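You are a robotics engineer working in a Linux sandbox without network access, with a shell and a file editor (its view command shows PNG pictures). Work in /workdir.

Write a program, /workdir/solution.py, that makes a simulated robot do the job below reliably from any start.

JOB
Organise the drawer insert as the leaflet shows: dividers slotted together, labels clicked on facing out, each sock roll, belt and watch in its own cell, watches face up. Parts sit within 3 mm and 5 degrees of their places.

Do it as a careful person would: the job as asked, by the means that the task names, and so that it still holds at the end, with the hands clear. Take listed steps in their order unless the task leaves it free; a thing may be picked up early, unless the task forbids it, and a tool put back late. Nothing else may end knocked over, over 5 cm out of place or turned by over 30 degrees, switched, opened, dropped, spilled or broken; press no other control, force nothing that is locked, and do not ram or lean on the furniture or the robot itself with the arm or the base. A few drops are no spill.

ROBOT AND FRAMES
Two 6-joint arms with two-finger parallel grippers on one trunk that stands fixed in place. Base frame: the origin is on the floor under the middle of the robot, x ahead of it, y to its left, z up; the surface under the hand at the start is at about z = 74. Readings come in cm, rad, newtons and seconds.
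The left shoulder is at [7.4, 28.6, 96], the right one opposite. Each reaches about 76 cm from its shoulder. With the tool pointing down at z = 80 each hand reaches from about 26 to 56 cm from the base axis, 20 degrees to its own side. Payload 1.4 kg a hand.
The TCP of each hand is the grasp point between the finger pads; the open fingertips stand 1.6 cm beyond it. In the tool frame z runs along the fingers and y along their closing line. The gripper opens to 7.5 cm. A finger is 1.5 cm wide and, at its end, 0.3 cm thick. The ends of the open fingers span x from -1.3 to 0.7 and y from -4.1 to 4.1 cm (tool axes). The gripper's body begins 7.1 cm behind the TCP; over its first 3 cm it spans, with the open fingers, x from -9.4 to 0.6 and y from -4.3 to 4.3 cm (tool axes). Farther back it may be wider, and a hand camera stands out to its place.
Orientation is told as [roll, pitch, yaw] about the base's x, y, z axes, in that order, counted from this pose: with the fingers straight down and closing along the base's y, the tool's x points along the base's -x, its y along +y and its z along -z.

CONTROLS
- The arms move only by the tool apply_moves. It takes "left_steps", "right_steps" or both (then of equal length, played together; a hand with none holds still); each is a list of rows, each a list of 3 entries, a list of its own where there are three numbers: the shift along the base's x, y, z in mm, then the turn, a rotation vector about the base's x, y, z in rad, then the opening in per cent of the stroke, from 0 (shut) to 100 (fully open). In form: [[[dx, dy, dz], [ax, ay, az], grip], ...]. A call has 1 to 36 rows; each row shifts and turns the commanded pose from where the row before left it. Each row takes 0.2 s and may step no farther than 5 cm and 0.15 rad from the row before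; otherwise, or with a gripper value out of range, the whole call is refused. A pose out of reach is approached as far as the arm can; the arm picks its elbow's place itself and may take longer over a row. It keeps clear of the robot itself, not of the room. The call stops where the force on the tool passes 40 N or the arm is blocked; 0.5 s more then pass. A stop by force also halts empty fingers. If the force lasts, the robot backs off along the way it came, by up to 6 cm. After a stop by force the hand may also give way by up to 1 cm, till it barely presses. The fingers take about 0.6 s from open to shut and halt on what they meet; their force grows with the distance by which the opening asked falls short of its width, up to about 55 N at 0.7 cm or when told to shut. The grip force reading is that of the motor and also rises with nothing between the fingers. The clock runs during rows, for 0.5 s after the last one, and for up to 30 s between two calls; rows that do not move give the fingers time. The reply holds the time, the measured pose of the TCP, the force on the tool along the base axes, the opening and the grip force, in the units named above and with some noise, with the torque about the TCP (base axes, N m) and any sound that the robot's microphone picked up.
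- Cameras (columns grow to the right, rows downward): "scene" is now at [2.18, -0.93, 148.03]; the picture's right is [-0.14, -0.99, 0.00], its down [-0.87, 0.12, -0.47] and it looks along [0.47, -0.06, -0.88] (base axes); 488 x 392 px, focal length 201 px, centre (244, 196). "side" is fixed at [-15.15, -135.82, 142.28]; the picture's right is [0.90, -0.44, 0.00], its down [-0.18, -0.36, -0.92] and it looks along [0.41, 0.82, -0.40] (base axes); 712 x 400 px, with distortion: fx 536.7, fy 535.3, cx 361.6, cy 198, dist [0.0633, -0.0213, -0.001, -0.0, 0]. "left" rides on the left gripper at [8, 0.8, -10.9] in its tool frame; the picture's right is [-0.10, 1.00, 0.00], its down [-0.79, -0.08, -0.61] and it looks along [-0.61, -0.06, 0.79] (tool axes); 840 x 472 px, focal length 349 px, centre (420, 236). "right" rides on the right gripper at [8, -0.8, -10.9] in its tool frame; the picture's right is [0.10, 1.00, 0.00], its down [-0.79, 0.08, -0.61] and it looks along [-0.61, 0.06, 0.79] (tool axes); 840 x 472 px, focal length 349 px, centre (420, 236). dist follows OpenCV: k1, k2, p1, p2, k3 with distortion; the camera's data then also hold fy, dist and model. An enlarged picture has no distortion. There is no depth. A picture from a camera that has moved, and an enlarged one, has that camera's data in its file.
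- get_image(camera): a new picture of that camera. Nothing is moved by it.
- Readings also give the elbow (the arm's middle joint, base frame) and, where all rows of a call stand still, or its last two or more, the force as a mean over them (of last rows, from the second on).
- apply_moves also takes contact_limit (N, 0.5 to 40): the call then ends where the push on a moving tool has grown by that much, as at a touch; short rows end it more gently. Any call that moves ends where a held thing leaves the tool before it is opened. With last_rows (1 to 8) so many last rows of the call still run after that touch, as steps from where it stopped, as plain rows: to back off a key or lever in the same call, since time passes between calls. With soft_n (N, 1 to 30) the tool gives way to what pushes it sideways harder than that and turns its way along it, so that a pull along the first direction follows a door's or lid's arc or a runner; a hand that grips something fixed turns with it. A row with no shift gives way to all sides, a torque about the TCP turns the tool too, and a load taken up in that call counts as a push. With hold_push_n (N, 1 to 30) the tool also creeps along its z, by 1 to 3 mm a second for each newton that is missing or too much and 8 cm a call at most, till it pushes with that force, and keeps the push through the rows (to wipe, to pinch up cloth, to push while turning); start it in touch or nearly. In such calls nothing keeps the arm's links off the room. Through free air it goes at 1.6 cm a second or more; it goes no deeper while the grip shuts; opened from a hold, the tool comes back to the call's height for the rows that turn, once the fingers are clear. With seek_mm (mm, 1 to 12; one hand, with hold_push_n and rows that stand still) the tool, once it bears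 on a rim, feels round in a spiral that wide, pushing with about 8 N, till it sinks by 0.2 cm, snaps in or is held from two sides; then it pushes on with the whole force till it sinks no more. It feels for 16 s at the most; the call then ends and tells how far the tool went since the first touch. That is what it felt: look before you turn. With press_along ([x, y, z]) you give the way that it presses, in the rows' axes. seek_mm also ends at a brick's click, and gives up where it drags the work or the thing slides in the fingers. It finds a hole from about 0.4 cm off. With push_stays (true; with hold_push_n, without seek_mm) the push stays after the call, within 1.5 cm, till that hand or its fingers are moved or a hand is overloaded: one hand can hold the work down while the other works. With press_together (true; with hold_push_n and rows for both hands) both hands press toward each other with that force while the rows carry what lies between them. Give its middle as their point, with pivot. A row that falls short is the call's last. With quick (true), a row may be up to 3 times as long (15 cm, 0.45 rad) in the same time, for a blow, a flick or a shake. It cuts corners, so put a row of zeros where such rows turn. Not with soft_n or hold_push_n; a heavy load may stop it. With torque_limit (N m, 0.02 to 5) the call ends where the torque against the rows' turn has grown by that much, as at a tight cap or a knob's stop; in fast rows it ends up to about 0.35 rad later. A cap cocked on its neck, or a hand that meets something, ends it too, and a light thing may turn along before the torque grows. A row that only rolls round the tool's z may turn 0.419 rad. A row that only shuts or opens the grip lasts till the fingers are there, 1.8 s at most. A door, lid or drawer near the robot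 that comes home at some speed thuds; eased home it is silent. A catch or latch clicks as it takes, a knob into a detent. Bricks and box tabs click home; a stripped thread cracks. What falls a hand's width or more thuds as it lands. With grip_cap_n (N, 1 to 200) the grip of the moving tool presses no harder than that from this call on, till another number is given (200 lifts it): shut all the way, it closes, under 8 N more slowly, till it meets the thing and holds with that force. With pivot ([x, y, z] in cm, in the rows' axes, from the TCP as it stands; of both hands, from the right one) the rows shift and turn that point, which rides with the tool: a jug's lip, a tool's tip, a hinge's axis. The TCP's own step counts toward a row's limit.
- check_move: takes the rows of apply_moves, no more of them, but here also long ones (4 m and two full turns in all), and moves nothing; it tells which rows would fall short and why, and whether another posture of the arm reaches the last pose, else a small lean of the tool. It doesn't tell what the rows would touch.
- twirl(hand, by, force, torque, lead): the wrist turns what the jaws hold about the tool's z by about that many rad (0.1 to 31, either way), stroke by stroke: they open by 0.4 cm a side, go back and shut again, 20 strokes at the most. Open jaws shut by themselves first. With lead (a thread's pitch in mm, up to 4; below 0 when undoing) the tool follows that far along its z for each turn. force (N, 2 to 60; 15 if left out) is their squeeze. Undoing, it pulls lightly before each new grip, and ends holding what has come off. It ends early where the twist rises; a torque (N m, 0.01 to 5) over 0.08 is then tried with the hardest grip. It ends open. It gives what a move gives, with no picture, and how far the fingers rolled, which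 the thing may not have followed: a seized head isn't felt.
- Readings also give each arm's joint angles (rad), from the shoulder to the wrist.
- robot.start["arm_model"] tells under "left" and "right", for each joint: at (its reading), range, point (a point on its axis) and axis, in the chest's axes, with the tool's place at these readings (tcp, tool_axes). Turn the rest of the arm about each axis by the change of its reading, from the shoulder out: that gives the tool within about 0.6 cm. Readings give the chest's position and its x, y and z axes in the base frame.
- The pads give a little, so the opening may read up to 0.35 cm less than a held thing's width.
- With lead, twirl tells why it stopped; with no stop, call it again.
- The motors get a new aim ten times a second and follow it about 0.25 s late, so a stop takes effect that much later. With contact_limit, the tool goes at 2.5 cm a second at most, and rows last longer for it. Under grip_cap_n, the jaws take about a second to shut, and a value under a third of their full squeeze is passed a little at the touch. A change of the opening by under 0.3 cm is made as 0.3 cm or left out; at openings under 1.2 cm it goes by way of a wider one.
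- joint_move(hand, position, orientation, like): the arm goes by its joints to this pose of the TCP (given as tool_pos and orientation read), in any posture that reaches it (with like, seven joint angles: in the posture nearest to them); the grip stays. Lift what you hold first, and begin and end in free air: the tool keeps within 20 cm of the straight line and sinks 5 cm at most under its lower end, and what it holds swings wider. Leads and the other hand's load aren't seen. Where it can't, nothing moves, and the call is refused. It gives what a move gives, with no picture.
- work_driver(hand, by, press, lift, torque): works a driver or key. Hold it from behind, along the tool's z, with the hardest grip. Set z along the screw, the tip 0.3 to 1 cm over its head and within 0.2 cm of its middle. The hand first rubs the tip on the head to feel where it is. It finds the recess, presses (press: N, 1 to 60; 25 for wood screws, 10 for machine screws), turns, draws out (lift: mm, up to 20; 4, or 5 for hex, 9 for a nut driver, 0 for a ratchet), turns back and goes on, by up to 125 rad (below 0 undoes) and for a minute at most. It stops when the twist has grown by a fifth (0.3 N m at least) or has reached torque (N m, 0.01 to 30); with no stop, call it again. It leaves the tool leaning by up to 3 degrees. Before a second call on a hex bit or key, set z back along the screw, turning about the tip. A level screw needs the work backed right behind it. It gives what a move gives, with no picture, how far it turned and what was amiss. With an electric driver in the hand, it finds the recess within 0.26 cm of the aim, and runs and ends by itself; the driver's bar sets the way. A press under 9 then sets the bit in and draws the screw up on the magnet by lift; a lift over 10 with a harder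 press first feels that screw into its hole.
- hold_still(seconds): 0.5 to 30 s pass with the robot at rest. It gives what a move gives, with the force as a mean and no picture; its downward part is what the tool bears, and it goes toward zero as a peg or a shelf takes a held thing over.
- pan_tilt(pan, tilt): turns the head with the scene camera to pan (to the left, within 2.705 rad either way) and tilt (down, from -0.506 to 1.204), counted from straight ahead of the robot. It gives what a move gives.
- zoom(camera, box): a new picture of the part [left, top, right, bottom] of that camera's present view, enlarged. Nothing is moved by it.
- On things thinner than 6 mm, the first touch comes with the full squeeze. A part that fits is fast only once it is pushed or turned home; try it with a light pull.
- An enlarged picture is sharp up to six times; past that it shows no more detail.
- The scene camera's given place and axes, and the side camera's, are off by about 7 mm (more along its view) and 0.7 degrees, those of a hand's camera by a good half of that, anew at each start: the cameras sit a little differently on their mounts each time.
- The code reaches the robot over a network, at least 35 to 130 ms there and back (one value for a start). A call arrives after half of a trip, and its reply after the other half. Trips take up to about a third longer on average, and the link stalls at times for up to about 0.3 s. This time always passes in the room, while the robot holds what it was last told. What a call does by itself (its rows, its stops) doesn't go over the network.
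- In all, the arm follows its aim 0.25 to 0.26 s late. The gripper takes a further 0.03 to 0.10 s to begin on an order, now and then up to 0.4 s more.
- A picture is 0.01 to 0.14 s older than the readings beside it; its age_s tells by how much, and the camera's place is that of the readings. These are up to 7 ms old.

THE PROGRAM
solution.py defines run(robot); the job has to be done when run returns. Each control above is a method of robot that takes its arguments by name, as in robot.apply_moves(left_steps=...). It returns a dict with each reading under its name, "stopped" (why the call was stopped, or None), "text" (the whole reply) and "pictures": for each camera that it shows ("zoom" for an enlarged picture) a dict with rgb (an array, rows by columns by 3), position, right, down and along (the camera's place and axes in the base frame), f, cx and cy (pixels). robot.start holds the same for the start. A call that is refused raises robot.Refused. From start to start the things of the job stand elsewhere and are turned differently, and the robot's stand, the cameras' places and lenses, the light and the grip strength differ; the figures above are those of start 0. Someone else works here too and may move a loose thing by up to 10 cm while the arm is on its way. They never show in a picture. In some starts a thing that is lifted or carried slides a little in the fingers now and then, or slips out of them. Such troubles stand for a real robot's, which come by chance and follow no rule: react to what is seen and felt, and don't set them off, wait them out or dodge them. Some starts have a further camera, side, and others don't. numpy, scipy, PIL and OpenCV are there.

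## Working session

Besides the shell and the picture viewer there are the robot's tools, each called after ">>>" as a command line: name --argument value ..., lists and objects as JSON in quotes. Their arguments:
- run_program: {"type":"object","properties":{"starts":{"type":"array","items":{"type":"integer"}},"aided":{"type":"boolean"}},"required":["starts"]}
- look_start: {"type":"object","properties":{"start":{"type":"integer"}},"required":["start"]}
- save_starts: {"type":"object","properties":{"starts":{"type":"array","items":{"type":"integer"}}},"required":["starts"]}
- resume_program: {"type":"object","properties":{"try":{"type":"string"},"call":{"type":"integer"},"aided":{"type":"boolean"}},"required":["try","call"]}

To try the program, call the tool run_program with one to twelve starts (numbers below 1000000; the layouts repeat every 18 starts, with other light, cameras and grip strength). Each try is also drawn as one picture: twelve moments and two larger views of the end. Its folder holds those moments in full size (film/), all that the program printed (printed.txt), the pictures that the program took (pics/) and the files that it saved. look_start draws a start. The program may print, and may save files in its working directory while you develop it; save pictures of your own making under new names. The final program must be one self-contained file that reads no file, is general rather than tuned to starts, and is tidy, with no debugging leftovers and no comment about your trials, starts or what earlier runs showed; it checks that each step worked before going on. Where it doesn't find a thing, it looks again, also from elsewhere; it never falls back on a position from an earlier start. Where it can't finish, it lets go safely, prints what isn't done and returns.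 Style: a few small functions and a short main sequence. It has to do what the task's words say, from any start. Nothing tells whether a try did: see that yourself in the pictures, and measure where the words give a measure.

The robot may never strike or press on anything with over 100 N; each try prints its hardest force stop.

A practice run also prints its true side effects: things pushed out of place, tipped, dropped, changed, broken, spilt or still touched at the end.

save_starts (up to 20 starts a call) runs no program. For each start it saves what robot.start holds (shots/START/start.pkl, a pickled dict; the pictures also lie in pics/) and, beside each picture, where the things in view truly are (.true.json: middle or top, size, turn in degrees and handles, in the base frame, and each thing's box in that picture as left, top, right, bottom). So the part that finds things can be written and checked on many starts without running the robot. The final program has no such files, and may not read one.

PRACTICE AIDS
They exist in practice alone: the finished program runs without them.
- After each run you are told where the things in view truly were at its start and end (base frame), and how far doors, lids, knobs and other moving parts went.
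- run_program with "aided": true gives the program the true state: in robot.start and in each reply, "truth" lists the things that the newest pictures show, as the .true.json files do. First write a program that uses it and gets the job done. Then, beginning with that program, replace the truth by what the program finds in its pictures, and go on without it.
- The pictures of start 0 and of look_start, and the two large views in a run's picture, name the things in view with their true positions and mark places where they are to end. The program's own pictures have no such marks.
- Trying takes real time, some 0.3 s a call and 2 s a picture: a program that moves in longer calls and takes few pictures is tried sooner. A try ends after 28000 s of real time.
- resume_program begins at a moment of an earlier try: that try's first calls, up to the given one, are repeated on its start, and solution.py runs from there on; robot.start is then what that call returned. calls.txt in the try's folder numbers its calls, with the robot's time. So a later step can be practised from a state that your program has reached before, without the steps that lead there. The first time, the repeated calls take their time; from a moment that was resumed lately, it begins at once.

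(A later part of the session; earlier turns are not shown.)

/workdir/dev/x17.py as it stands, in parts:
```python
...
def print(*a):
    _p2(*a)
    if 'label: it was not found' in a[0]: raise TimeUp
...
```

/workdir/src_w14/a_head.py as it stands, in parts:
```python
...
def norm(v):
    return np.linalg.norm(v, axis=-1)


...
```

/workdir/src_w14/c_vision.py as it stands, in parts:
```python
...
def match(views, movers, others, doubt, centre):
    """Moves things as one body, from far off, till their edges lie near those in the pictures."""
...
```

View /workdir/dev/t.png

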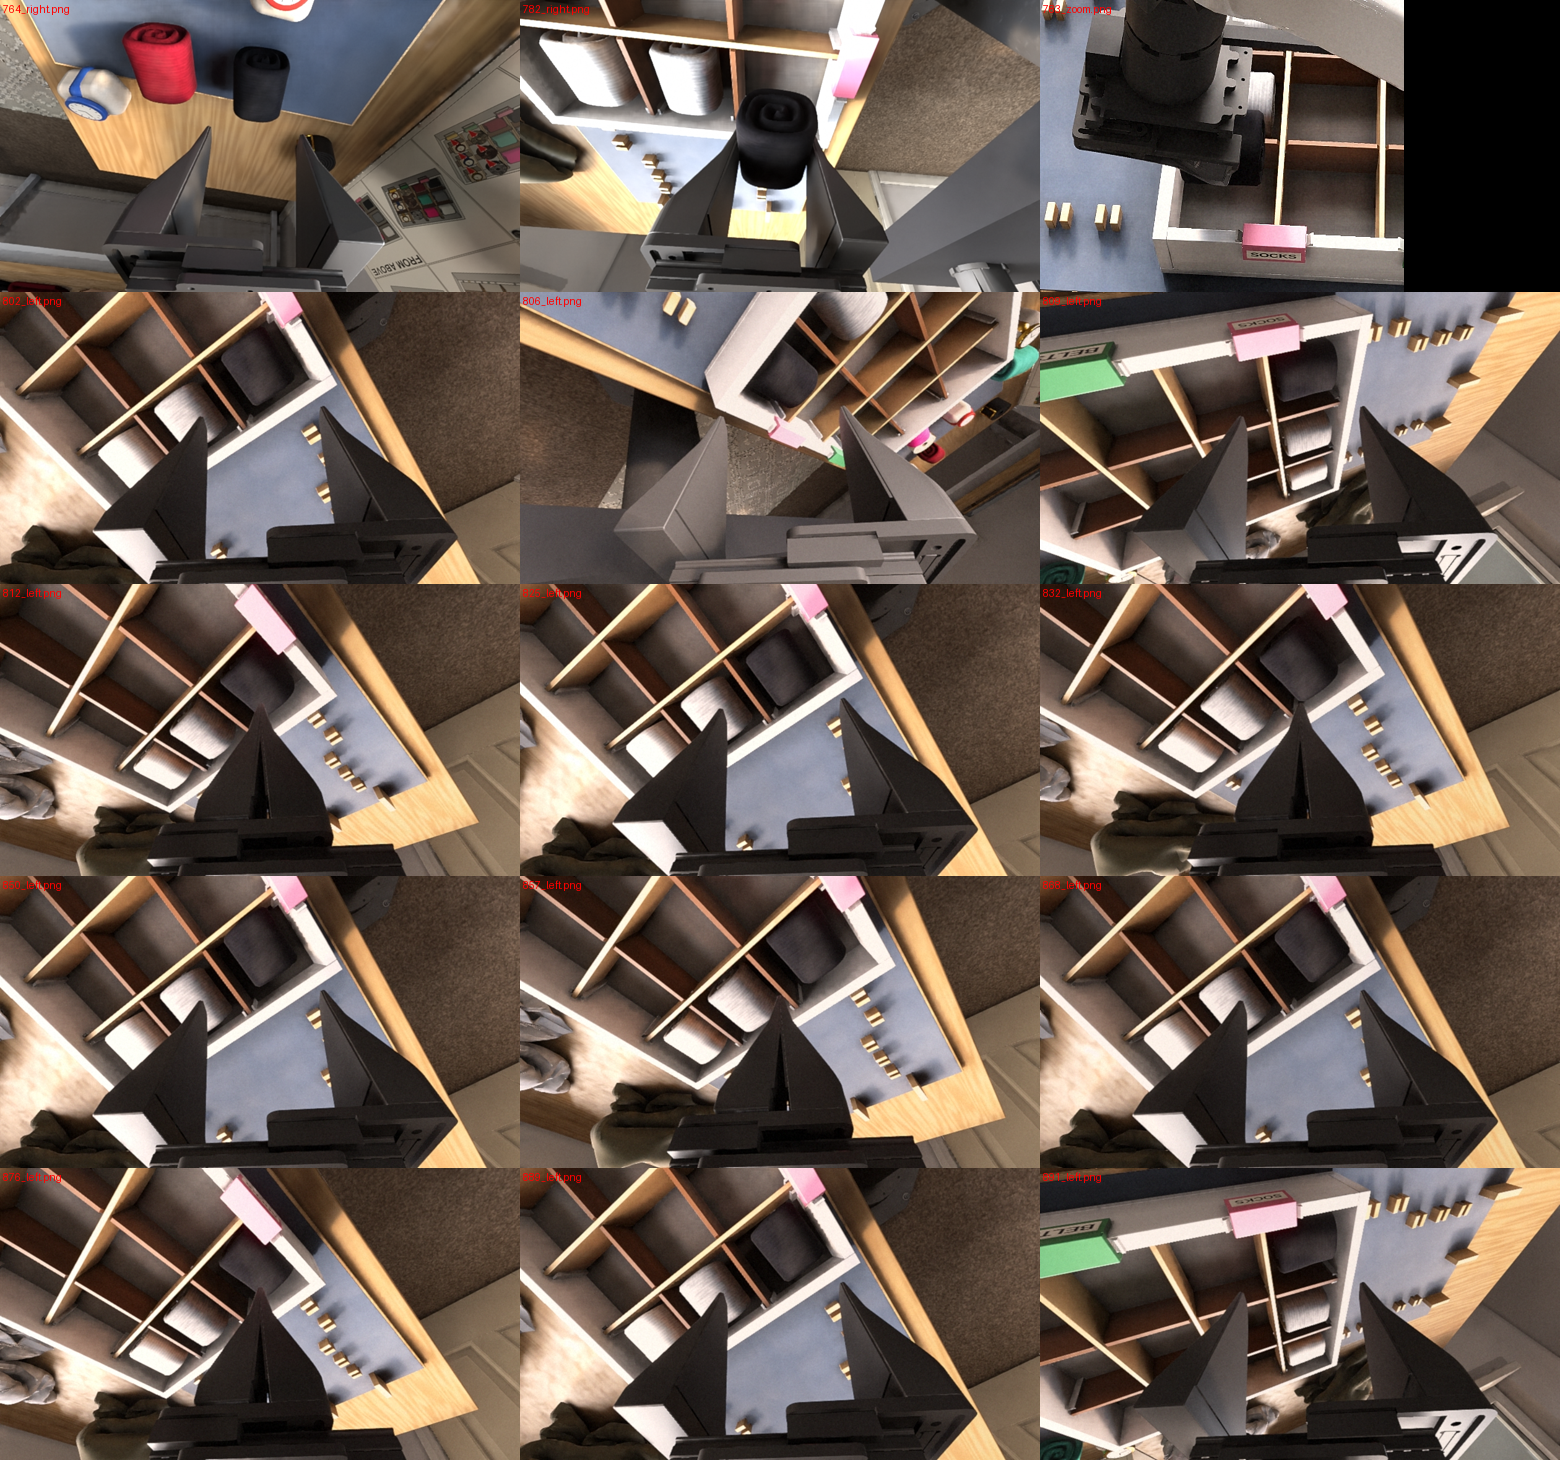

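```bash
cd /workdir && cat > dev/dr1.py <<'E'
import glob,re,sys,numpy as np
np.set_printoptions(precision=2,suppress=True)
vec=lambda s:np.array(s.split(),float)
for f in sorted(sum([glob.glob(f'runs/{r}_*/log.txt') for r in sys.argv[1:]],[])):
    L=open(f).read().split('\n')
    for i,l in enumerate(L):
        m=re.match(r'DRAG (\w+ (?:sock|belt|watch)) (\d+) \[(.*?)\] (\w+) (\[.*?\])',l)
        if not m: continue
        ex=lambda ls:[vec(re.findall(r'\[(.*?)\]',x)[1]) for x in ls if x.startswith('  examined') and m[1] in x]
        a,b=ex(L[:i]),ex(L[i:])
        if a and b:
            s=vec(m[3]);d=(b[0]-a[-1])[:2];u=s/np.linalg.norm(s)
            print(f.split('/')[1],m[1],m[2],m[4],m[5],'step',s,'%.2f'%np.linalg.norm(s),'along %.2f side %.2f left %.2f'%(d@u,u[0]*d[1]-u[1]*d[0],np.linalg.norm(s-d)))
E
python dev/dr1.py 045 046 047 048 049 050 051; cat src/d_arm.py | sed -n '/^class Arm/,$p'
```

```text
050_start169 white sock 672 left [yaw -25 lean 22] step [ 0.09 -0.18] 0.20 along 0.24 side 0.06 left 0.07
050_start169 black sock 775 left [yaw 54 lean 0] step [ 0.15 -0.16] 0.22 along 0.21 side -0.02 left 0.02
050_start169 pink sock 828 left [yaw -32 lean 30] step [ 0.06 -0.23] 0.24 along 0.29 side 0.11 left 0.12
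050_start169 black belt 971 right [yaw 24 lean 22] step [0.35 0.02] 0.35 along 0.56 side 0.10 left 0.23
050_start169 black belt 994 right [yaw 24 lean 22] step [-0.2  -0.11] 0.23 along 0.32 side 0.03 left 0.10
050_start169 brown belt 1061 right [yaw 27 lean 12] step [0.   0.23] 0.23 along 0.26 side -0.04 left 0.05
050_start170 grey sock 715 left [yaw 68 lean 0] step [-0.19 -0.1 ] 0.21 along 0.03 side 0.03 left 0.19
050_start170 pink sock 806 left [yaw 61 lean 0] step [ 0.2  -0.05] 0.21 along 0.09 side -0.01 left 0.11
050_start170 red sock 907 left [yaw 44 lean 0] step [0.16 0.21] 0.26 along 0.44 side 0.03 left 0.18
050_start171 black belt 794 left [yaw -34 lean 22] step [ 0.1  -0.29] 0.31 along 0.40 side 0.05 left 0.11
050_start171 brown belt 851 left [yaw 50 lean 0] step [-0.05  0.26] 0.26 along 0.21 side 0.03 left 0.06
050_start172 black belt 733 left [yaw -37 lean 22] step [ 0.17 -0.11] 0.20 along 0.48 side -0.06 left 0.28
050_start172 black belt 757 right [yaw 31 lean 22] step [-0.2  0.2] 0.28 along 0.37 side -0.14 left 0.16
050_start172 brown belt 818 right [yaw 129 lean 0] step [ 0.25 -0.1 ] 0.27 along 0.47 side -0.08 left 0.22
050_start172 brown belt 843 right [yaw 127 lean 0] step [-0.16  0.15] 0.22 along 0.36 side -0.00 left 0.14
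050_start173 pink sock 880 left [yaw -24 lean 22] step [0.19 0.3 ] 0.36 along 0.75 side 0.11 left 0.41
050_start173 pink sock 905 left [yaw -22 lean 22] step [-0.12 -0.39] 0.41 along 0.26 side -0.00 left 0.15
050_start175 pink sock 620 left [yaw -16 lean 12] step [ 0.13 -0.22] 0.26 along 0.43 side 0.06 left 0.18
050_start175 cream belt 900 left [yaw 54 lean 0] step [0.12 0.19] 0.22 along 0.39 side 0.01 left 0.16
050_start176 black belt 825 left [yaw -31 lean 22] step [0.16 0.2 ] 0.26 along 0.35 side 0.04 left 0.10
050_start177 black belt 920 right [yaw -6 lean 35] step [-3.89  4.44] 5.90 along 5.06 side 0.18 left 0.86
050_start177 black belt 952 right [yaw -3 lean 30] step [-5.89  0.39] 5.90 along 5.04 side 0.05 left 0.87
050_start177 black belt 979 right [yaw -3 lean 22] step [-5.89  0.39] 5.90 along 5.38 side 0.07 left 0.53
050_start177 black belt 1005 right [yaw 87 lean 0] step [-1.5  0.1] 1.50 along 1.21 side 0.11 left 0.32
050_start177 gold watch 1162 right [yaw 24 lean 35] step [-0.46 -0.01] 0.46 along 0.21 side 0.05 left 0.25
050_start177 gold watch 1195 right [yaw 24 lean 35] step [-0.25  0.04] 0.25 along 0.05 side 0.01 left 0.20
050_start178 red watch 1022 left [yaw 40 lean 0] step [0.15 0.25] 0.29 along 0.09 side -0.01 left 0.21
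050_start178 red watch 1046 left [yaw 41 lean 0] step [0.1  0.18] 0.21 along 0.03 side -0.01 left 0.18
050_start179 black belt 860 right [yaw 25 lean 22] step [0.23 0.07] 0.24 along 0.41 side -0.05 left 0.18
051_start180 white sock 591 left [yaw -31 lean 12] step [ 0.22 -0.1 ] 0.24 along 0.42 side -0.05 left 0.18
051_start180 black belt 841 right [yaw 122 lean 0] step [ 0.21 -0.24] 0.32 along 0.53 side -0.01 left 0.21
051_start180 black belt 860 right [yaw 120 lean 0] step [-0.13  0.17] 0.21 along 0.24 side 0.03 left 0.04
051_start180 brown belt 913 right [yaw 129 lean 0] step [ 0.21 -0.38] 0.43 along 0.54 side 0.18 left 0.21
051_start180 brown belt 931 right [yaw 127 lean 0] step [-0.21  0.01] 0.21 along 0.12 side -0.01 left 0.09
051_start180 cream belt 980 left [yaw 29 lean 0] step [0.14 0.16] 0.21 along 0.14 side -0.04 left 0.08
051_start181 grey sock 628 left [yaw 61 lean 0] step [ 0.16 -0.12] 0.20 along 0.28 side 0.01 left 0.08
051_start181 black sock 708 left [yaw 55 lean 0] step [-0.09  0.16] 0.18 along 0.03 side -0.03 left 0.16
051_start181 pink sock 779 left [yaw -31 lean 30] step [ 0.16 -0.22] 0.27 along 0.28 side 0.10 left 0.10
051_start181 teal sock 865 left [yaw -35 lean 22] step [-0.69 -0.32] 0.76 along 0.54 side -0.07 left 0.23
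051_start181 teal sock 888 left [yaw -35 lean 22] step [-0.17 -0.16] 0.23 along 0.01 side 0.00 left 0.22
051_start181 black belt 1079 right [yaw 25 lean 22] step [-0.07  0.25] 0.26 along 0.29 side -0.11 left 0.12
051_start181 cream belt 1208 right [yaw 126 lean 0] step [0.15 0.11] 0.19 along 0.39 side -0.08 left 0.22
051_start181 cream belt 1231 right [yaw 126 lean 0] step [-0.21 -0.06] 0.22 along 0.02 side -0.02 left 0.20
051_start181 blue watch 1458 right [yaw 20 lean 12] step [-0.18  0.17] 0.25 along 0.06 side -0.04 left 0.19
051_start182 black sock 678 left [yaw 55 lean 0] step [0.08 0.27] 0.28 along 0.46 side -0.05 left 0.19
051_start182 pink sock 732 left [yaw -29 lean 12] step [ 0.02 -0.18] 0.18 along 0.17 side 0.02 left 0.02
051_start182 teal sock 801 left [yaw 53 lean 0] step [0.19 0.13] 0.23 along 0.22 side 0.08 left 0.08
051_start182 red sock 856 left [yaw 46 lean 0] step [-0.03  0.29] 0.29 along 0.27 side 0.00 left 0.02
051_start182 black belt 924 right [yaw 62 lean 12] step [0.18 0.05] 0.19 along 0.35 side -0.02 left 0.16
051_start183 black sock 562 left [yaw 64 lean 0] step [0.2  0.02] 0.20 along 0.10 side -0.02 left 0.10
051_start183 black belt 750 left [yaw -3 lean 12] step [-0.09 -0.18] 0.20 along 0.21 side 0.00 left 0.01
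051_start184 white sock 569 left [yaw 74 lean 0] step [ 0.13 -0.13] 0.18 along 0.18 side -0.01 left 0.01
051_start184 grey sock 627 left [yaw 70 lean 0] step [0.18 0.03] 0.18 along 0.04 side -0.02 left 0.15
051_start184 black belt 865 left [yaw -4 lean 12] step [0.14 0.14] 0.20 along 0.13 side 0.06 left 0.09
051_start185 grey sock 628 left [yaw 93 lean 0] step [-0.22 -0.02] 0.22 along 0.00 side 0.03 left 0.22
051_start185 grey sock 652 left [yaw 93 lean 0] step [-0.22  0.01] 0.22 along 0.05 side 0.00 left 0.17
051_start186 white sock 618 left [yaw -21 lean 12] step [-0.19 -0.21] 0.28 along 0.31 side -0.02 left 0.03
051_start186 red sock 843 left [yaw 45 lean 0] step [-0.12  0.16] 0.20 along 0.15 side -0.03 left 0.05
051_start186 black belt 905 left [yaw -37 lean 22] step [-0.1 -0.2] 0.22 along 0.36 side 0.02 left 0.14
051_start186 blue watch 1092 right [yaw 120 lean 0] step [-0.16  0.16] 0.23 along 0.21 side -0.02 left 0.03
051_start187 white sock 698 left [yaw -26 lean 22] step [ 0.15 -0.05] 0.16 along 0.44 side -0.11 left 0.30
051_start187 white sock 724 left [yaw -26 lean 22] step [-0.23  0.19] 0.30 along 0.46 side 0.03 left 0.16
051_start187 grey sock 795 left [yaw -31 lean 12] step [-0.06  0.32] 0.33 along 0.27 side -0.00 left 0.05
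051_start187 black sock 856 left [yaw 53 lean 0] step [0.1  0.19] 0.21 along 0.29 side -0.02 left 0.08
051_start187 pink sock 919 left [yaw -31 lean 30] step [-0.08 -0.15] 0.17 along 0.05 side 0.03 left 0.12
051_start187 brown belt 1118 right [yaw 120 lean 0] step [0.14 0.39] 0.41 along 0.40 side 0.02 left 0.02
051_start187 cream belt 1172 right [yaw 126 lean 0] step [0.05 0.3 ] 0.30 along 0.36 side 0.09 left 0.11
051_start188 grey sock 658 left [yaw 67 lean 0] step [ 0.2  -0.12] 0.23 along 0.26 side -0.04 left 0.05
051_start188 black sock 720 left [yaw 58 lean 0] step [0.25 0.  ] 0.25 along 0.08 side -0.03 left 0.17
051_start188 brown belt 942 left [yaw 46 lean 0] step [0.11 0.14] 0.18 along 0.21 side -0.03 left 0.04
051_start192 teal sock 893 left [yaw -32 lean 22] step [ 0.16 -0.17] 0.23 along 0.34 side 0.07 left 0.12
051_start192 gold watch 1130 right [yaw 18 lean 30] step [ 0.39 -0.02] 0.39 along 0.43 side 0.04 left 0.06
051_start195 teal sock 837 left [yaw -25 lean 12] step [0.26 0.01] 0.26 along 0.06 side 0.01 left 0.20
051_start195 teal sock 860 left [yaw -25 lean 12] step [0.2 0. ] 0.20 along 0.03 side 0.00 left 0.17
051_start195 red sock 934 left [yaw 62 lean 0] step [-0.17 -0.12] 0.21 along 0.11 side 0.03 left 0.10
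051_start195 cream belt 1133 left [yaw 53 lean 0] step [-0.12 -0.17] 0.21 along 0.22 side 0.01 left 0.02
051_start195 gold watch 1209 right [yaw 24 lean 35] step [-0.21  0.01] 0.21 along 0.17 side 0.08 left 0.09
051_start196 black sock 704 left [yaw 73 lean 0] step [-0.22  0.08] 0.23 along 0.14 side 0.05 left 0.11
051_start196 black belt 899 left [yaw -28 lean 12] step [-0.15 -0.2 ] 0.25 along 0.36 side 0.05 left 0.12
051_start196 cream belt 988 left [yaw 48 lean 0] step [-0.06  0.17] 0.18 along 0.24 side -0.11 left 0.13
051_start196 gold watch 1053 left [yaw -37 lean 22] step [0.07 0.15] 0.17 along 0.26 side -0.08 left 0.12
```

```bash
cd /workdir && grep -n "^class \|^def " src/d_arm.py src/e_motion.py; sed -n '/^class Arm/,$p' src/e_motion.py
```

```text
src/d_arm.py:13:def hand_pose(p, yaw=0.0, pitch=0.0, roll=0.0):
src/d_arm.py:18:def chain(q):
src/d_arm.py:32:def angles_for(T):
src/d_arm.py:50:def weight_torques(T, points, axes):
src/d_arm.py:62:class Calibration:
src/d_arm.py:131:def read_pose(reading, side):
src/d_arm.py:140:def find_mount(pictures, mount, width):
src/e_motion.py:3:def clearances(parts, obstacles, cap):
src/e_motion.py:18:def clearance(parts, obstacles, cap=2.0):
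src/e_motion.py:22:def raised(hand, height):
src/e_motion.py:28:def eased(count):
src/e_motion.py:32:class Arm:
class Arm:
    """Brings a hand to true poses in the world, against the friction in the arm's joints."""

    def __init__(self, robot, side):
        self.robot, self.side = robot, side
        mount = inv(read_pose(robot.start, side)) @ camera_pose(robot.start['pictures'][side])
        self.calibration = Calibration(FEET[side], mount)
        self.command = inv(FEET[side]) @ read_pose(robot.start, side)
        self.q = self.aim = angles_for(self.command)
        self.play, self.bias = np.zeros(6), np.zeros(6)
        self.drag = np.array([0.19, 0.32, 0.36, 0.47, 0.4, 0.3]) * DEG
        self.opening, self.held, self.hold, self.span = 7.5, None, None, 0.0
        self.heard, self.astray = '', False
        self.update(robot.start)

    def update(self, reply):
        q = angles_for(inv(FEET[self.side]) @ read_pose(reply, self.side))
        self.play = np.clip(self.play + (q - self.q) / (0.15 * DEG), -1, 1)
        self.q, self.reply, self.width = q, reply, reply[self.side + '_width']
        self.T = self.calibration.hand(q, self.play)
        if self.held:
            self.held.T = self.T @ self.hold
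        if self.width < 0.4 * self.span or 'left the tool' in str(reply.get('stopped')):
            self.held = None

    def parts(self, T=None, width=None):
        """The hand and what it holds, at a pose."""
        T = self.T if T is None else T
        parts = hand_parts(T, self.width if width is None else width) + [Thing(WRIST_PARTS, T)]
        return parts + ([Thing(self.held.shape, T @ self.hold)] if self.held else [])

    def outline(self):
        """All of the arm that can hide something from another camera."""
        joints = apply(self.calibration.foot, chain(self.q)[1][1:5])
        cube = box(*[(-4.5, 4.5)] * 3)
        links = Shape([(np.vstack([a + cube, b + cube]), BLACK) for a, b in zip(joints, joints[1:])], 50)
        return self.parts()[:4] + [Thing(links)]

    def room(self, T):
        """How far (rad) the joints would be from their limits at a pose; below 0: out of reach."""
        q = self.calibration.angles(T, rounds=1)
        return np.nan_to_num(np.minimum(q - JOINT_LOW, JOINT_HIGH - q).min(), nan=-1.0)

    def send(self, aims, **options):
        """Commands these joint angles, one row each or more where the step is long."""
        grain = np.repeat([0.01, 0.01 * DEG], 3)                # the robot rounds each row to this
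        rows, poses, held = [], [self.command], self.held
        for pose in [chain(aim)[0] for aim in aims]:
            step = gap(poses[-1], pose)
            for left in range(int(max(norm(step[:3]) / 4.5, norm(step[3:]) / 0.14)) + 1, 0, -1):
                step = np.round(gap(poses[-1], pose) / left / grain) * grain
                poses.append(nudge(poses[-1], step))
                rows.append([list(step[:3] * 10), list(step[3:]), self.opening / 0.075])
        for k in range(0, len(rows), 36):
            self.update(self.robot.apply_moves(**{self.side + '_steps': rows[k:k + 36]}, **options))
            self.aim, self.command = aims[-1], poses[min(k + 36, len(rows))]
            self.heard += str(self.reply.get('heard', ''))
            faults = [text for key, text in self.reply.items()
                      if text and (key == 'stopped' or 'out of reach' in key)]
            if faults or held is not self.held:
                self.aim, self.command, self.astray = self.q, chain(self.q)[0], True
                raise Trouble(f'the {self.side} arm stopped: {(faults + ["the grip is empty"])[0]}')

    def back_off(self, height=6.0):
        """Lifts the hand from what it may touch; after a stop, it also sets the commanded pose anew."""
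        for rise in (height, height / 2):
            if self.room(raised(self.T, rise)) > 0:
                self.slide(raised(self.T, rise), 1.0, not self.astray)
                break
        if self.astray:
            aim, self.astray = np.clip(self.q, JOINT_LOW, JOINT_HIGH), False
            T = FEET[self.side] @ chain(aim)[0]
            angles = Rotation.from_matrix(T[:3, :3] @ DOWN).as_euler('xyz')
            with contextlib.suppress(self.robot.Refused):
                self.update(self.robot.joint_move(
                    hand=self.side, position=list(T[:3, 3]), orientation=list(angles),
                    like=self.reply[self.side + '_joint angles']))
                self.aim, self.command = aim, chain(aim)[0]

    def lag(self, q, way):
        """By how much joints that move these ways stay behind their aims, from friction and weight."""
        load = weight_torques(*chain(q)) * DEG
        return self.bias - SAG * load + (self.drag + LOAD_FRICTION * abs(load)) * way

    def follow(self, path, free=True):
        """Moves through these joint angles, each aimed beyond by what its friction will take."""
        before, at, lead, way, aims = self.q, self.q, self.aim - self.q, np.zeros(6), []
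        for q in path:
            moves = abs(q - at) > 0.07 * DEG
            way, at = np.where(moves, np.sign(q - at), way), np.where(moves, q, at)
            aims.append(at + np.where(way, self.lag(at, way), lead))
        self.send(aims + aims[-1:])
        if free:
            short = np.clip(at - self.q, -0.6 * DEG, 0.6 * DEG) * abs(way)
            stuck = abs(self.q - before) < 0.04 * DEG
            self.bias = 0.9 * self.bias + np.where(stuck, 0.06 * DEG * way, 0.12 * short)
            self.drag = np.maximum(self.drag + 0.04 * short * way, 0.1 * DEG)

    def slide(self, T, step=1.0, free=True):
        """Moves the hand in a straight line."""
        x = gap(self.T, T)
        count = int(1.6 * max(norm(x[:3]), 25 * norm(x[3:])) / step) + 1
        poses = [nudge(self.T, s * x) for s in eased(count)]
        if min(self.room(pose) for pose in poses) < -0.04:
            raise Trouble(f'a pose is out of reach of the {self.side} arm')
        change = self.calibration.angles(T) - self.q
        play = np.where(abs(change) > 0.3 * DEG, np.sign(change), self.play)
        self.follow([self.calibration.angles(pose, play) for pose in poses], free)

    def settle(self, T, within=0.1, points=np.zeros((1, 3)), tries=8):
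        """Slides to a pose and corrects till the given points of the hand are near their places."""
        for _ in range(tries):
            miss = norm(apply(self.T, points) - apply(T, points)).max()
            if miss < within and norm(gap(self.T, T)[3:]) < 10 * DEG * within:
                break
            self.slide(T)

    def descend(self, T, within):
        """Settles at a pose a little lower down, unless the hand catches on something."""
        for _ in range(2):
            self.slide(T, 0.7, False)
            if self.T[2, 3] < T[2, 3] + 0.6:
                return self.settle(T, within, tries=5)
        raise Trouble('the hand has caught on something')

    def urge(self, T):
        """Aims farther by as much as the hand has stayed short of a pose."""
        short = self.calibration.angles(T, self.play) - self.q
        self.send([self.aim + s * short for s in (0.5, 1, 1)])

    def bear(self, T, force, point):
        """Aims at a pose and so far beyond it that the arm's soft joints push with this force (N)."""
        q = self.calibration.angles(T)
        hand, points, axes = chain(q)
        X = hand @ inv(T)
        torques = np.cross(axes, apply(X, point) - points) @ X[:3, :3] @ force / 100
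        goal = q + torques / STIFFNESS + self.lag(q, np.tanh(torques / STIFFNESS / DEG))
        self.send([self.aim + s * (goal - self.aim) for s in (0.25, 0.5, 0.75, 1, 1)])

    def relax(self):
        """Takes the strain off the joints where they stand."""
        self.bear(self.T, np.zeros(3), self.T[:3, 3])

    def swing(self, goal, obstacles, margin=1.5, tries=2):
        """Moves by the joints to these angles, in an arc high or near enough to clear the obstacles."""
        def room(q):
            return clearances(self.parts(self.calibration.hand(q, 0)), obstacles, margin)

        needed = np.minimum(room(self.q), room(goal))
        needed = np.minimum(needed - 0.15, 0.7 * needed)
        for rise, tuck in ((0, 0), (0.1, 0), (0.2, 0), (0.35, 0), (0.1, 0.4), (0.2, 0.7), (0.5, 0), (0, 1),
                           (0.35, 1)):
            s = eased(int(max(abs(goal - self.q).max(), 2 * rise + tuck) / 0.05) + 3)
            path, arc = self.q + np.outer(s, goal - self.q), 4 * s * (1 - s)
            path[:, 1:4] += tuck * arc[:, None] * (TUCKED - path[:, 1:4])
            path[:, 1] -= rise * np.sqrt(arc)
            if all((room(q) >= needed).all() for q in path):
                return self.follow(path.clip(JOINT_LOW - 0.04, JOINT_HIGH + 0.04))
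        if tries == 1:
            raise Trouble(f'no free way for the {self.side} arm')
        self.back_off(4)
        self.swing(goal, obstacles, margin / 2, tries - 1)

    def grip(self, opening, rows=3, **options):
        self.opening = float(np.clip(opening, 0, 7.5))
        self.send([self.aim] * rows, **options)

    def take(self, thing):
        self.held, self.hold = thing, inv(self.T) @ thing.T

    def let_go(self, extra=0.9):
        self.held = None
        self.grip(max(self.width, self.span) + extra)
        self.back_off()
```

```bash
cd /workdir && cat dev/ck.py; cat dev/lib.py | head -30; ls runs/051_start188/ck*; grep -n "def sock\|def belt\|def watch\|def rounded\|FLOOR_Z\b.*=\|def hand_parts\|^FINGER\|def finger" -A9 src/b_models.py src/a_head.py | cut -d- -f3- | head -130
```

```text
exec(open('/workdir/dev/mock.py').read())
import io
def load_ck(path):
    class U(pickle.Unpickler):
        def persistent_load(s,p): return None if p[0] in 'RN' else globals()[p[1]] if p[0]=='G' else globals()[p[1]][p[2]][0]
    return U(open(path,'rb')).load()
import sys,pickle,glob,json,time,os
os.chdir('/workdir'); sys.path.insert(0,'/workdir/dev')
for _f in sorted(glob.glob('/workdir/src/[a-y]_*.py')): exec(compile(open(_f).read(),_f,'exec'))
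from show import pics,tile
from scipy.optimize import least_squares
np.set_printoptions(precision=2,suppress=True,linewidth=170)
def load_pic(path):
    p=json.load(open(path+'.json')); p['rgb']=cv2.imread(path+'.png')[:,:,::-1].copy(); return p
def overlay(view,movers,others=[],sc=1,col=(255,0,0),im=None,gamma=0.75):
    if im is None: im=cv2.resize((255*(view.image/255)**gamma).astype(np.uint8),None,fx=sc,fy=sc,interpolation=cv2.INTER_CUBIC)
    P=expected_edges(view,movers,others,3000)[0]
    for u in (view.pixel(P)+0.5)*sc-0.5: cv2.circle(im,tuple(int(x) for x in np.round(u*16)),11,col,-1,cv2.LINE_AA,4)
    return im
def render(view,things,k=2):
    W,H=view.size//k; uv=np.stack(np.meshgrid(np.arange(W),np.arange(H)),-1).reshape(-1,2)*float(k)
    return (np.exp(cast(view,things,uv)[1])-12).clip(0,255).reshape(H,W,3).astype(np.uint8)
def views(run,want=lambda n,tag:True):
    out=[]
    for n,tag,T,f,c,jpg,things,*cov in pickle.load(open(glob.glob(f'runs/{run}*')[0]+'/views.pkl','rb')):
        if not want(n,tag): continue
        v=View(dict(f=f,cx=c[0]+.5,cy=c[1]+.5,rgb=np.zeros((4,4,3))),T); v.image=cv2.imdecode(jpg,1).astype(np.float32); v.size=np.array(v.image.shape[1::-1]); v.white=np.percentile(v.image[::2,::2].max(-1),99.9).clip(205,250); v.burnt=(v.image[...,:2].min(-1)>.93*v.white).astype(np.float32); v.n,v.tag,v.things=n,tag,things; v.cover=[Thing(cshape(sol),U) for U,sol in cov[0]] if cov else []; out.append(v)
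    return out
KIT=Shape(insert_solids()+rack_solids())
def rack(): return [Thing(KIT)]+[Thing(LONG if y<26 else SHORT,shift(2,y,2)) for y in RACK_Y]
def found(v,movers,others=[],sc=1):
    im=cv2.resize((255*(v.image/255)**0.8).astype(np.uint8),None,fx=sc,fy=sc,interpolation=cv2.INTER_CUBIC)
    P,N,C=expected_edges(v,movers,others,2000)
    if len(P)>1:
        e,cl=measure_edges(v,P,N,C,2); ok=cl*(abs(((e-v.pixel(P))*N).sum(1))<1.2)
        for u,o in zip((v.pixel(P)+.5)*sc-.5,ok): cv2.circle(im,tuple(int(x) for x in np.round(u*16)),18,(int(255*(1-o)),int(200*o),0),-1,cv2.LINE_AA,4)
runs/051_start188/ck_1031_gold_watch.pkl
runs/051_start188/ck_1071_blue_watch.pkl
runs/051_start188/ck_1102_red_watch.pkl
runs/051_start188/ck_1114_teal_sock.pkl
runs/051_start188/ck_130_front_long_divider.pkl
runs/051_start188/ck_168_right_short_divider.pkl
runs/051_start188/ck_200_middle_short_divider.pkl
runs/051_start188/ck_232_left_short_divider.pkl
runs/051_start188/ck_328_pink_label.pkl
runs/051_start188/ck_429_green_label.pkl
runs/051_start188/ck_576_yellow_label.pkl
runs/051_start188/ck_627_white_sock.pkl
runs/051_start188/ck_683_grey_sock.pkl
runs/051_start188/ck_748_black_sock.pkl
runs/051_start188/ck_788_pink_sock.pkl
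runs/051_start188/ck_826_teal_sock.pkl
runs/051_start188/ck_869_red_sock.pkl
runs/051_start188/ck_908_black_belt.pkl
runs/051_start188/ck_961_brown_belt.pkl
runs/051_start188/ck_96_back_long_divider.pkl
runs/051_start188/ck_995_cream_belt.pkl

WHITE, FELT, MAT, WOOD = (242, 248, 254), (165, 165, 163), (64, 73, 89), (138, 111, 79)
BEECH, WALNUT, SHADE, BLACK = (200, 168, 122), (115, 72, 50), (90, 90, 90), (0, 0, 0)
CUSHION, DUSK = (195, 186, 174), (26, 26, 26)
RACK_Y, LONG_X, SHORT_Y = (20.5, 24.3, 28.1, 31.9, 35.7), (4, -4), (-7.5, 0, 7.5)


src/b_models.py:10:def finger(side):
    """One finger, with its inner face at y = 0: a thin blade and the wedge behind it."""
    tip = box((-0.72, 0.46), (0, 0.29 * side), (1.52,))
    waist = box((-2.93, 0.54), (0.02 * side, 0.74 * side), (-1.22,))
    root = box((-5.9, 0.54), (0.06 * side, 2.46 * side), (-5.3,))
    return Shape([(np.vstack([tip, waist]), BLACK), (np.vstack([waist, root]), BLACK)], 0.25)



WRIST_PARTS = Shape([(box((-8, -0.8), (-3.6, 3.6), (-21, -8.8)), BLACK),
                     (box((-0.8, 9.8), (-2.1, 2.1), (-12.8, -9.8)), BLACK)], 0.8)
GUARD = Shape([(box((-17, 15), (-13, 13), (-30, 9)), BLACK)], 3)      # room left around an idle hand
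BACKDROP = Shape([(box((-9, 3), (-9, 9), (1.6, 1.61)), WHITE)], 50)


@functools.lru_cache(None)
def palm(half):
    return Shape([(np.vstack([box((-6.2, 1.1), (-half, half), (-5.0,)),

src/b_models.py:31:def hand_parts(T, width):
    """Both fingers and the palm, which the fingers' carriers widen as they open."""
    return [Thing(FINGERS[0], T @ shift(y=-width / 2)), Thing(FINGERS[1], T @ shift(y=width / 2)),
            Thing(palm(max(4.4, round(width) / 2 + 2.6)), T)]


def insert_solids(floor=FELT):
    solids = [(box((-12.5, 12.5), (-15.5, 15.5), (0, FLOOR_Z)), floor)]
    for s in (-1, 1):
        solids += [(box((12 * s, 13 * s), (-16, 16), (0, RIM_Z)), WHITE),

src/b_models.py:97:def rounded(a, b, power, count=16):
    """The outline of an oval with these half axes, the squarer the higher the power."""
    t = (np.arange(count) + 0.5) * 2 * np.pi / count
    r = (abs(np.cos(t)) ** power + abs(np.sin(t)) ** power) ** (-1 / power)
    return np.c_[a * r * np.cos(t), b * r * np.sin(t)]


def disc(radius, zs):
    return prism(rounded(radius, radius, 2), zs, 2)


src/b_models.py:113:def sock_shape(colour):
    """A sock roll on the ground, with its axis along y."""
    return Shape([(pillow(rounded(2.42, 2.35, 3), 2.4, ((1, 2.42), (0.92, 2.71))), colour)], 0.5)


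src/b_models.py:118:def belt_shape(top, side):
    return Shape([(disc(2.7, (0, 2.95)), side), (disc(2.7, (2.95, 3)), top),
                  (disc(0.58, (-0.01, 3.01)), np.multiply(side, 0.3))], 0.5)


src/b_models.py:123:def watch_shape(colour):
    """A watch on its cushion, with the strap along x."""
    return Shape([(pillow(rounded(2.16, 1.81, 4, 12), 1.99, ((1, 2.1), (0.76, 2.62))), CUSHION),
                  (pillow(rounded(2.23, 2.02, 4, 12), 2.02, ((1, 0.45),)), colour),
                  (disc(1.78, (3.85, 4.43)), colour), (disc(1.45, (4.3, 4.45)), WHITE)], 0.5)


LABELS = {'pink label': (label_shape((225, 138, 170)), 7.5),
          'green label': (label_shape((86, 150, 106)), -3.75),
          'yellow label': (label_shape((228, 200, 80)), -11.25)}
```

```bash
cd /workdir && cat src/f_bench.py | sed -n '/def things/,$p'; grep -n "^def \|^class " src/c_vision.py src/c_vision2.py
```

```text
    def things(self, *but):
        """Everything that is known to stand on the table."""
        but += tuple(arm.held for arm in self.arms)
        return [t for t in self.kit + self.parts + self.unseen if t.T is not None and t not in but]

    def scenery(self, *but):
        """What pictures should show: no part whose whereabouts are in doubt."""
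        return self.things(*but, *[part for part in self.parts if not part.known]) + self.limits[:1]

    def other(self, arm):
        return self.left if arm is self.right else self.right

    def bounds(self):
        return self.limits + [clutter(*np.round(self.focus[:2]))]

    def obstacles(self, arm):
        return self.things() + self.bounds() + [Thing(GUARD, self.other(arm).T)]

    def fits(self, arm, T, margin):
        """Whether a hand reaches a pose and has room there."""
        return arm.room(T) > 0.06 and clearance(arm.parts(T), self.obstacles(arm), margin) >= margin

    def travel(self, arm, T, margin=1.5):
        if arm.room(T) < -0.04:
            raise Trouble(f'a pose is out of reach of the {arm.side} arm')
        if arm is self.right:
            self.lookout = None
        arm.swing(arm.calibration.angles(T), self.obstacles(arm), margin)

    def park(self, arm):
        s = 1 if arm is self.left else -1
        goal = angles_for(inv(FEET[arm.side]) @ hand_pose((13, 55 * s, 100), 70 * DEG * s))
        if arm is self.right:
            self.lookout = None
        if abs(goal - arm.q).max() > 0.1:
            arm.swing(goal, self.obstacles(arm) if self.limits else [])

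    def make_way(self, arm, watch=False):
        """Takes the other arm aside; the right one can go where its camera watches the insert."""
        if arm is self.right or not watch:
            self.park(self.other(arm))
        elif not self.lookout:
            poses = (hand_pose((x, -37, 25), yaw * DEG, pitch * DEG)
                     for pitch in (42, 28) for yaw in (80, 68, 56) for x in (-4, 2, -8))
            pose = next((T for T in poses if self.right.room(T) > 0.1), None)
            if pose is None:
                return self.park(self.right)
            self.right.grip(0, 1)
            self.travel(self.right, pose)
            self.lookout = self.look(self.right)

    def picture(self, camera, T):
        """A new view from a camera that is thought to be at this pose, or at a function of its own."""
        picture = self.robot.get_image(camera=camera)['pictures'][camera]
        view = View(picture, T(camera_pose(picture)))
        view.camera, view.picture = camera, picture
        return view

    def enlarged(self, view, point, breadth):
        """A new and sharper view of so many cm around a point of a view whose camera has not moved."""
        half = view.f * breadth / 2 / norm(point - view.T[:3, 3]) * view.size / view.size[0]
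        half = np.clip(half, view.size / 12, view.size / 2.2)
        middle = np.clip(view.pixel(np.array(point, float)), half, view.size - half)
        zoom = self.robot.zoom(camera=view.camera, box=np.r_[middle - half, middle + half].tolist())
        zoom = zoom['pictures']['zoom']
        close = View(zoom, view.T @ inv(camera_pose(view.picture)) @ camera_pose(zoom))
        close.cover = view.cover + [t for arm in self.arms if arm.side != view.camera and self.limits
                                    for t in arm.outline()]
        return close

    def watch(self, point, breadth):
        """Views of a place from the head and, if it is on the lookout, from the right hand."""
        return [self.enlarged(view, point, breadth) for view in (self.head, self.lookout) if view]

    def find_kit(self):
        """Finds the insert and the rack with the head's camera, and from them the arms' feet."""
        for tilt in (1.0, 0.9, 1.1):
            self.robot.pan_tilt(pan=0.05, tilt=tilt)
            view, kit = self.picture('scene', lambda T: shift(-42, 0, -74.8) @ T), copies(self.things(UNSEEN))
            search(view, kit, [], spread([7, 7, 0.7], [0.7, 0.7, 3]), np.zeros(3), 0.7, 8)
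            shifted(view, inv(kit[0].T))
            views = [self.enlarged(view, (0, y, 0), 78) for y in (-30, 0, 30)]
            kit = copies(self.things(UNSEEN))
            share = fit(views, kit, [], spread(0.5, 0.5), np.zeros(3))[0]
            log('kit', share)
            if share > 0.62:
                break
        else:
            raise Trouble('the drawer insert was not found')
        shifted(view, inv(kit[0].T))
        told = camera_pose(view.picture)
        base = frame(rz(gap(told, view.T)[5]), view.T[:3, 3]) @ shift(*-told[:3, 3])
        self.head, self.limits = view, [Thing(PLATFORM, base), Thing(PLATFORM, base @ shift(1.3)), LEAFLET]
        for arm in self.arms:
            arm.calibration.foot = base @ FEET[arm.side]
            arm.update(arm.reply)

    def on_insert(self, T):
        return (abs(apply(inv(self.insert.T), T[:3, 3])[:2]) < (13, 16)).all()

    def follow_insert(self):
        """Measures the insert again; if it has been shifted, its places and contents go along."""
        riders = [t for t in self.things(self.rack, UNSEEN) if self.on_insert(t.T)]
        view, others = self.enlarged(self.head, self.insert.middle(), 56), self.scenery(*riders)
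        centre, near, far = self.insert.T[:3, 3], copies(riders), copies(riders)
        share = fit([view], near, others, spread([0.15, 0.15, 0], [0, 0, 0.5]), centre)[0]
        if share < 0.5:
            better = search(view, far, others, spread([4, 4, 0], [0, 0, 10]), centre, 0.6)[0]
            share, near = (better, far) if better > share + 0.15 else (share, near)
        X = near[0].T @ inv(self.insert.T)
        log('  insert', round(share, 2), gap(np.eye(4), X)[[0, 1, 5]] * [1, 1, 57]); keep(None, 'insert', view, riders[1:])
        if share > 0.5 and norm(apply(X, INSERT.corners) - INSERT.corners).max() > 0.2:
            for thing in riders:
                thing.T = X @ thing.T
            for part in self.parts:
                part.place = X @ part.place
            return X
        return np.eye(4)

    def look(self, arm):
        """A view from a hand's camera, placed by the kit; it also refines the arm's calibration."""
        calibration = arm.calibration
        view = self.picture(arm.side, lambda _: calibration.camera(arm.q, arm.play))
        view.cover, eye = hand_parts(view.T @ inv(calibration.mount), arm.width), view.T[:3, 3]
        rates = calibration.rates(arm.q, arm.play)
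        doubt = calibration.doubt(rates)
        blur = norm(pixel_rates(view, apply(view.T, [[0, 0, 28]] * 2), np.eye(2), eye) @ doubt).max()
        marks = self.kit + [d for d in self.dividers if d.known and d is not arm.held]
        kit, others = copies(marks), self.scenery(*marks) + self.other(arm).outline() + arm.parts()[4:]
        view.share, info = fit([view], kit, others, 1.5 * doubt, eye) if blur < 4 else (0.0, None)
        if view.share < 0.5:
            far = copies(marks)
            share, far_info = search(view, far, others, doubt * max(1.3, 5 / blur), eye, 0.7)
            if share > max(0.55, view.share + 0.15):
                view.share, info, kit = share, far_info, far
        if view.share > 0.35:
            shifted(view, self.insert.T @ inv(kit[0].T))
            calibration.learn(arm.q, arm.play, rates, view.T, info)
            arm.update(arm.reply)
        return view

    def calibrate(self, arm):
        """Shows the kit to a hand's camera in varied postures, the first of them well above it."""
        s = 1 if arm is self.left else -1
        stances = [((-2, 4 * s, 20), -25 * s, 15, 0), ((-6, 14 * s, 20), 15 * s, 5, 0),
                   ((0, 2 * s, 15), -70 * s, 25, 0), ((-4, 8 * s, 14), 30 * s, 20, 15 * s),
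                   ((2, 22 * s, 14), -40 * s, 0, -10 * s), ((-9, -4 * s, 13), -95 * s, 20, 0),
                   ((0, 0, 13), 0, 30, 0), ((-4, 16 * s, 12), -80 * s, -10, 0),
                   ((6, -6 * s, 13), -35 * s, 20, 0)]
        calibration, pictures = arm.calibration, []
        for p, *turns in stances:
            poses = [hand_pose(p, *np.add(turns, (0, lean, 0)) * DEG) for lean in (0, 10, 20, 30)]
            for T in [T for T in poses if self.fits(arm, T, 3)][:1]:
                self.travel(arm, T, 3)
                pictures.append(self.look(arm).picture)
                calibration.renew()
        calibration.mount, share = find_mount(pictures, calibration.mount, arm.width)
        log('mount', arm.side, share, calibration.mount[:3, 3], len(calibration.sightings))
        if len(calibration.sightings) < 4 or share < 0.5:
            raise Trouble(f'the {arm.side} arm could not be calibrated')
        calibration.renew()
        arm.update(arm.reply)

    def inspect(self, point, count=1, back=7.5):
        """Views of a point from the nearer hand's camera: a steep one first, then from other sides."""
        point = np.array(point, float)
        arm = min(self.arms, key=lambda a: norm(a.calibration.foot[:3, 3] - point) - 8 * (a is self.left))
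        self.make_way(arm, self.lookout and point[1] > -5)
        if arm.opening < 7.5:
            arm.grip(7.5, 1)
        poses = viewing_poses(arm, point, back)
        eyes = np.array([(T @ arm.calibration.mount)[:3, 3] - point for T in poses]).reshape(-1, 3)
        eyes /= norm(eyes)[:, None]
        merit = eyes[:, 2] - [0.05 * abs(arm.calibration.angles(T, rounds=0) - arm.q).max()
                              + 0.02 * norm(apply(inv(T), point)[:2]) for T in poses]
        apart, views = np.full(len(poses), 0.6), []
        for _ in range(count):
            for k in np.argsort(-merit - 1.5 * apart):
                sight = point + np.outer(np.arange(3.5, back + 10, 0.3), eyes[k])
                if (self.fits(arm, poses[k], 1.5)
                        and all(t.distance(sight).min() > 0.3 for t in self.kit + self.limits)):
                    self.travel(arm, poses[k])
                    views.append(self.look(arm))
                    apart = np.minimum(apart, norm(eyes - eyes[k]))
                    break
        return [self.balance(view) for view in views]

    def balance(self, view, *but):
        return balance(view, self.scenery(UNSEEN, *but))

    def from_above(self, *points):
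        """The head's views of these places, with both arms out of its way."""
        for arm in self.arms:
            self.park(arm)
        return [self.balance(self.enlarged(self.head, point, 60)) for point in points]
src/c_vision.py:3:class View:
src/c_vision.py:26:def camera_pose(picture):
src/c_vision.py:31:def sample(image, uv):
src/c_vision.py:39:def cast(view, things, uv, cover=True):
src/c_vision.py:65:def expected_edges(view, movers, others, most=900):
src/c_vision.py:84:def measure_edges(view, points, normal, contrast, reach):
src/c_vision.py:101:def pixel_rates(view, points, normal, centre):
src/c_vision.py:109:def fit(views, movers, others, doubt, centre=None):
src/c_vision.py:147:def anneal(score, size, count=500, rounds=8):
src/c_vision.py:157:def match(views, movers, others, doubt, centre):
src/c_vision.py:180:def search(view, movers, others, doubt, centre, enough=0.75, tries=4):
src/c_vision2.py:6:def tones(colour):
src/c_vision2.py:11:def mesh(xs, ys):
src/c_vision2.py:15:def balance(view, things):
src/c_vision2.py:33:def unlike(found, expected, shading):
src/c_vision2.py:40:def ground(xy, rim=0.2):
src/c_vision2.py:47:def likeness(view, shape, R, spots):
src/c_vision2.py:75:def skin(shape):
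src/c_vision2.py:90:def resemblance(views, shape, R, middles):
src/c_vision2.py:111:def relief(things, point):
src/c_vision2.py:119:def colour_fit(views, thing):
src/c_vision2.py:125:def polish(views, shape, T, others, reach):
src/c_vision2.py:137:def fit_item(views, shape, sides, point, others):
src/c_vision2.py:165:def item_poses(views, name, xy, turns):
src/c_vision2.py:174:def refine_item(views, name, xy, reach):
src/c_vision2.py:184:def mottled(views, T):
src/c_vision2.py:197:def likely_spots(views, names, xy, count):
src/c_vision2.py:209:def find_items(views, names, xy):
src/c_vision2.py:224:def item_leads(views, name, spots, others):
src/c_vision2.py:237:def label_blobs(view, name, distance=None):
src/c_vision2.py:254:def label_signs(view, name, point):
src/c_vision2.py:274:def agreement(view, signs, thing, others):
src/c_vision2.py:283:def outline_poses(seen, shape, point):
src/c_vision2.py:304:def fit_label(views, name, point, others, likely):
src/c_vision2.py:331:def centre_coil(view, T, pitch=0.35):
```

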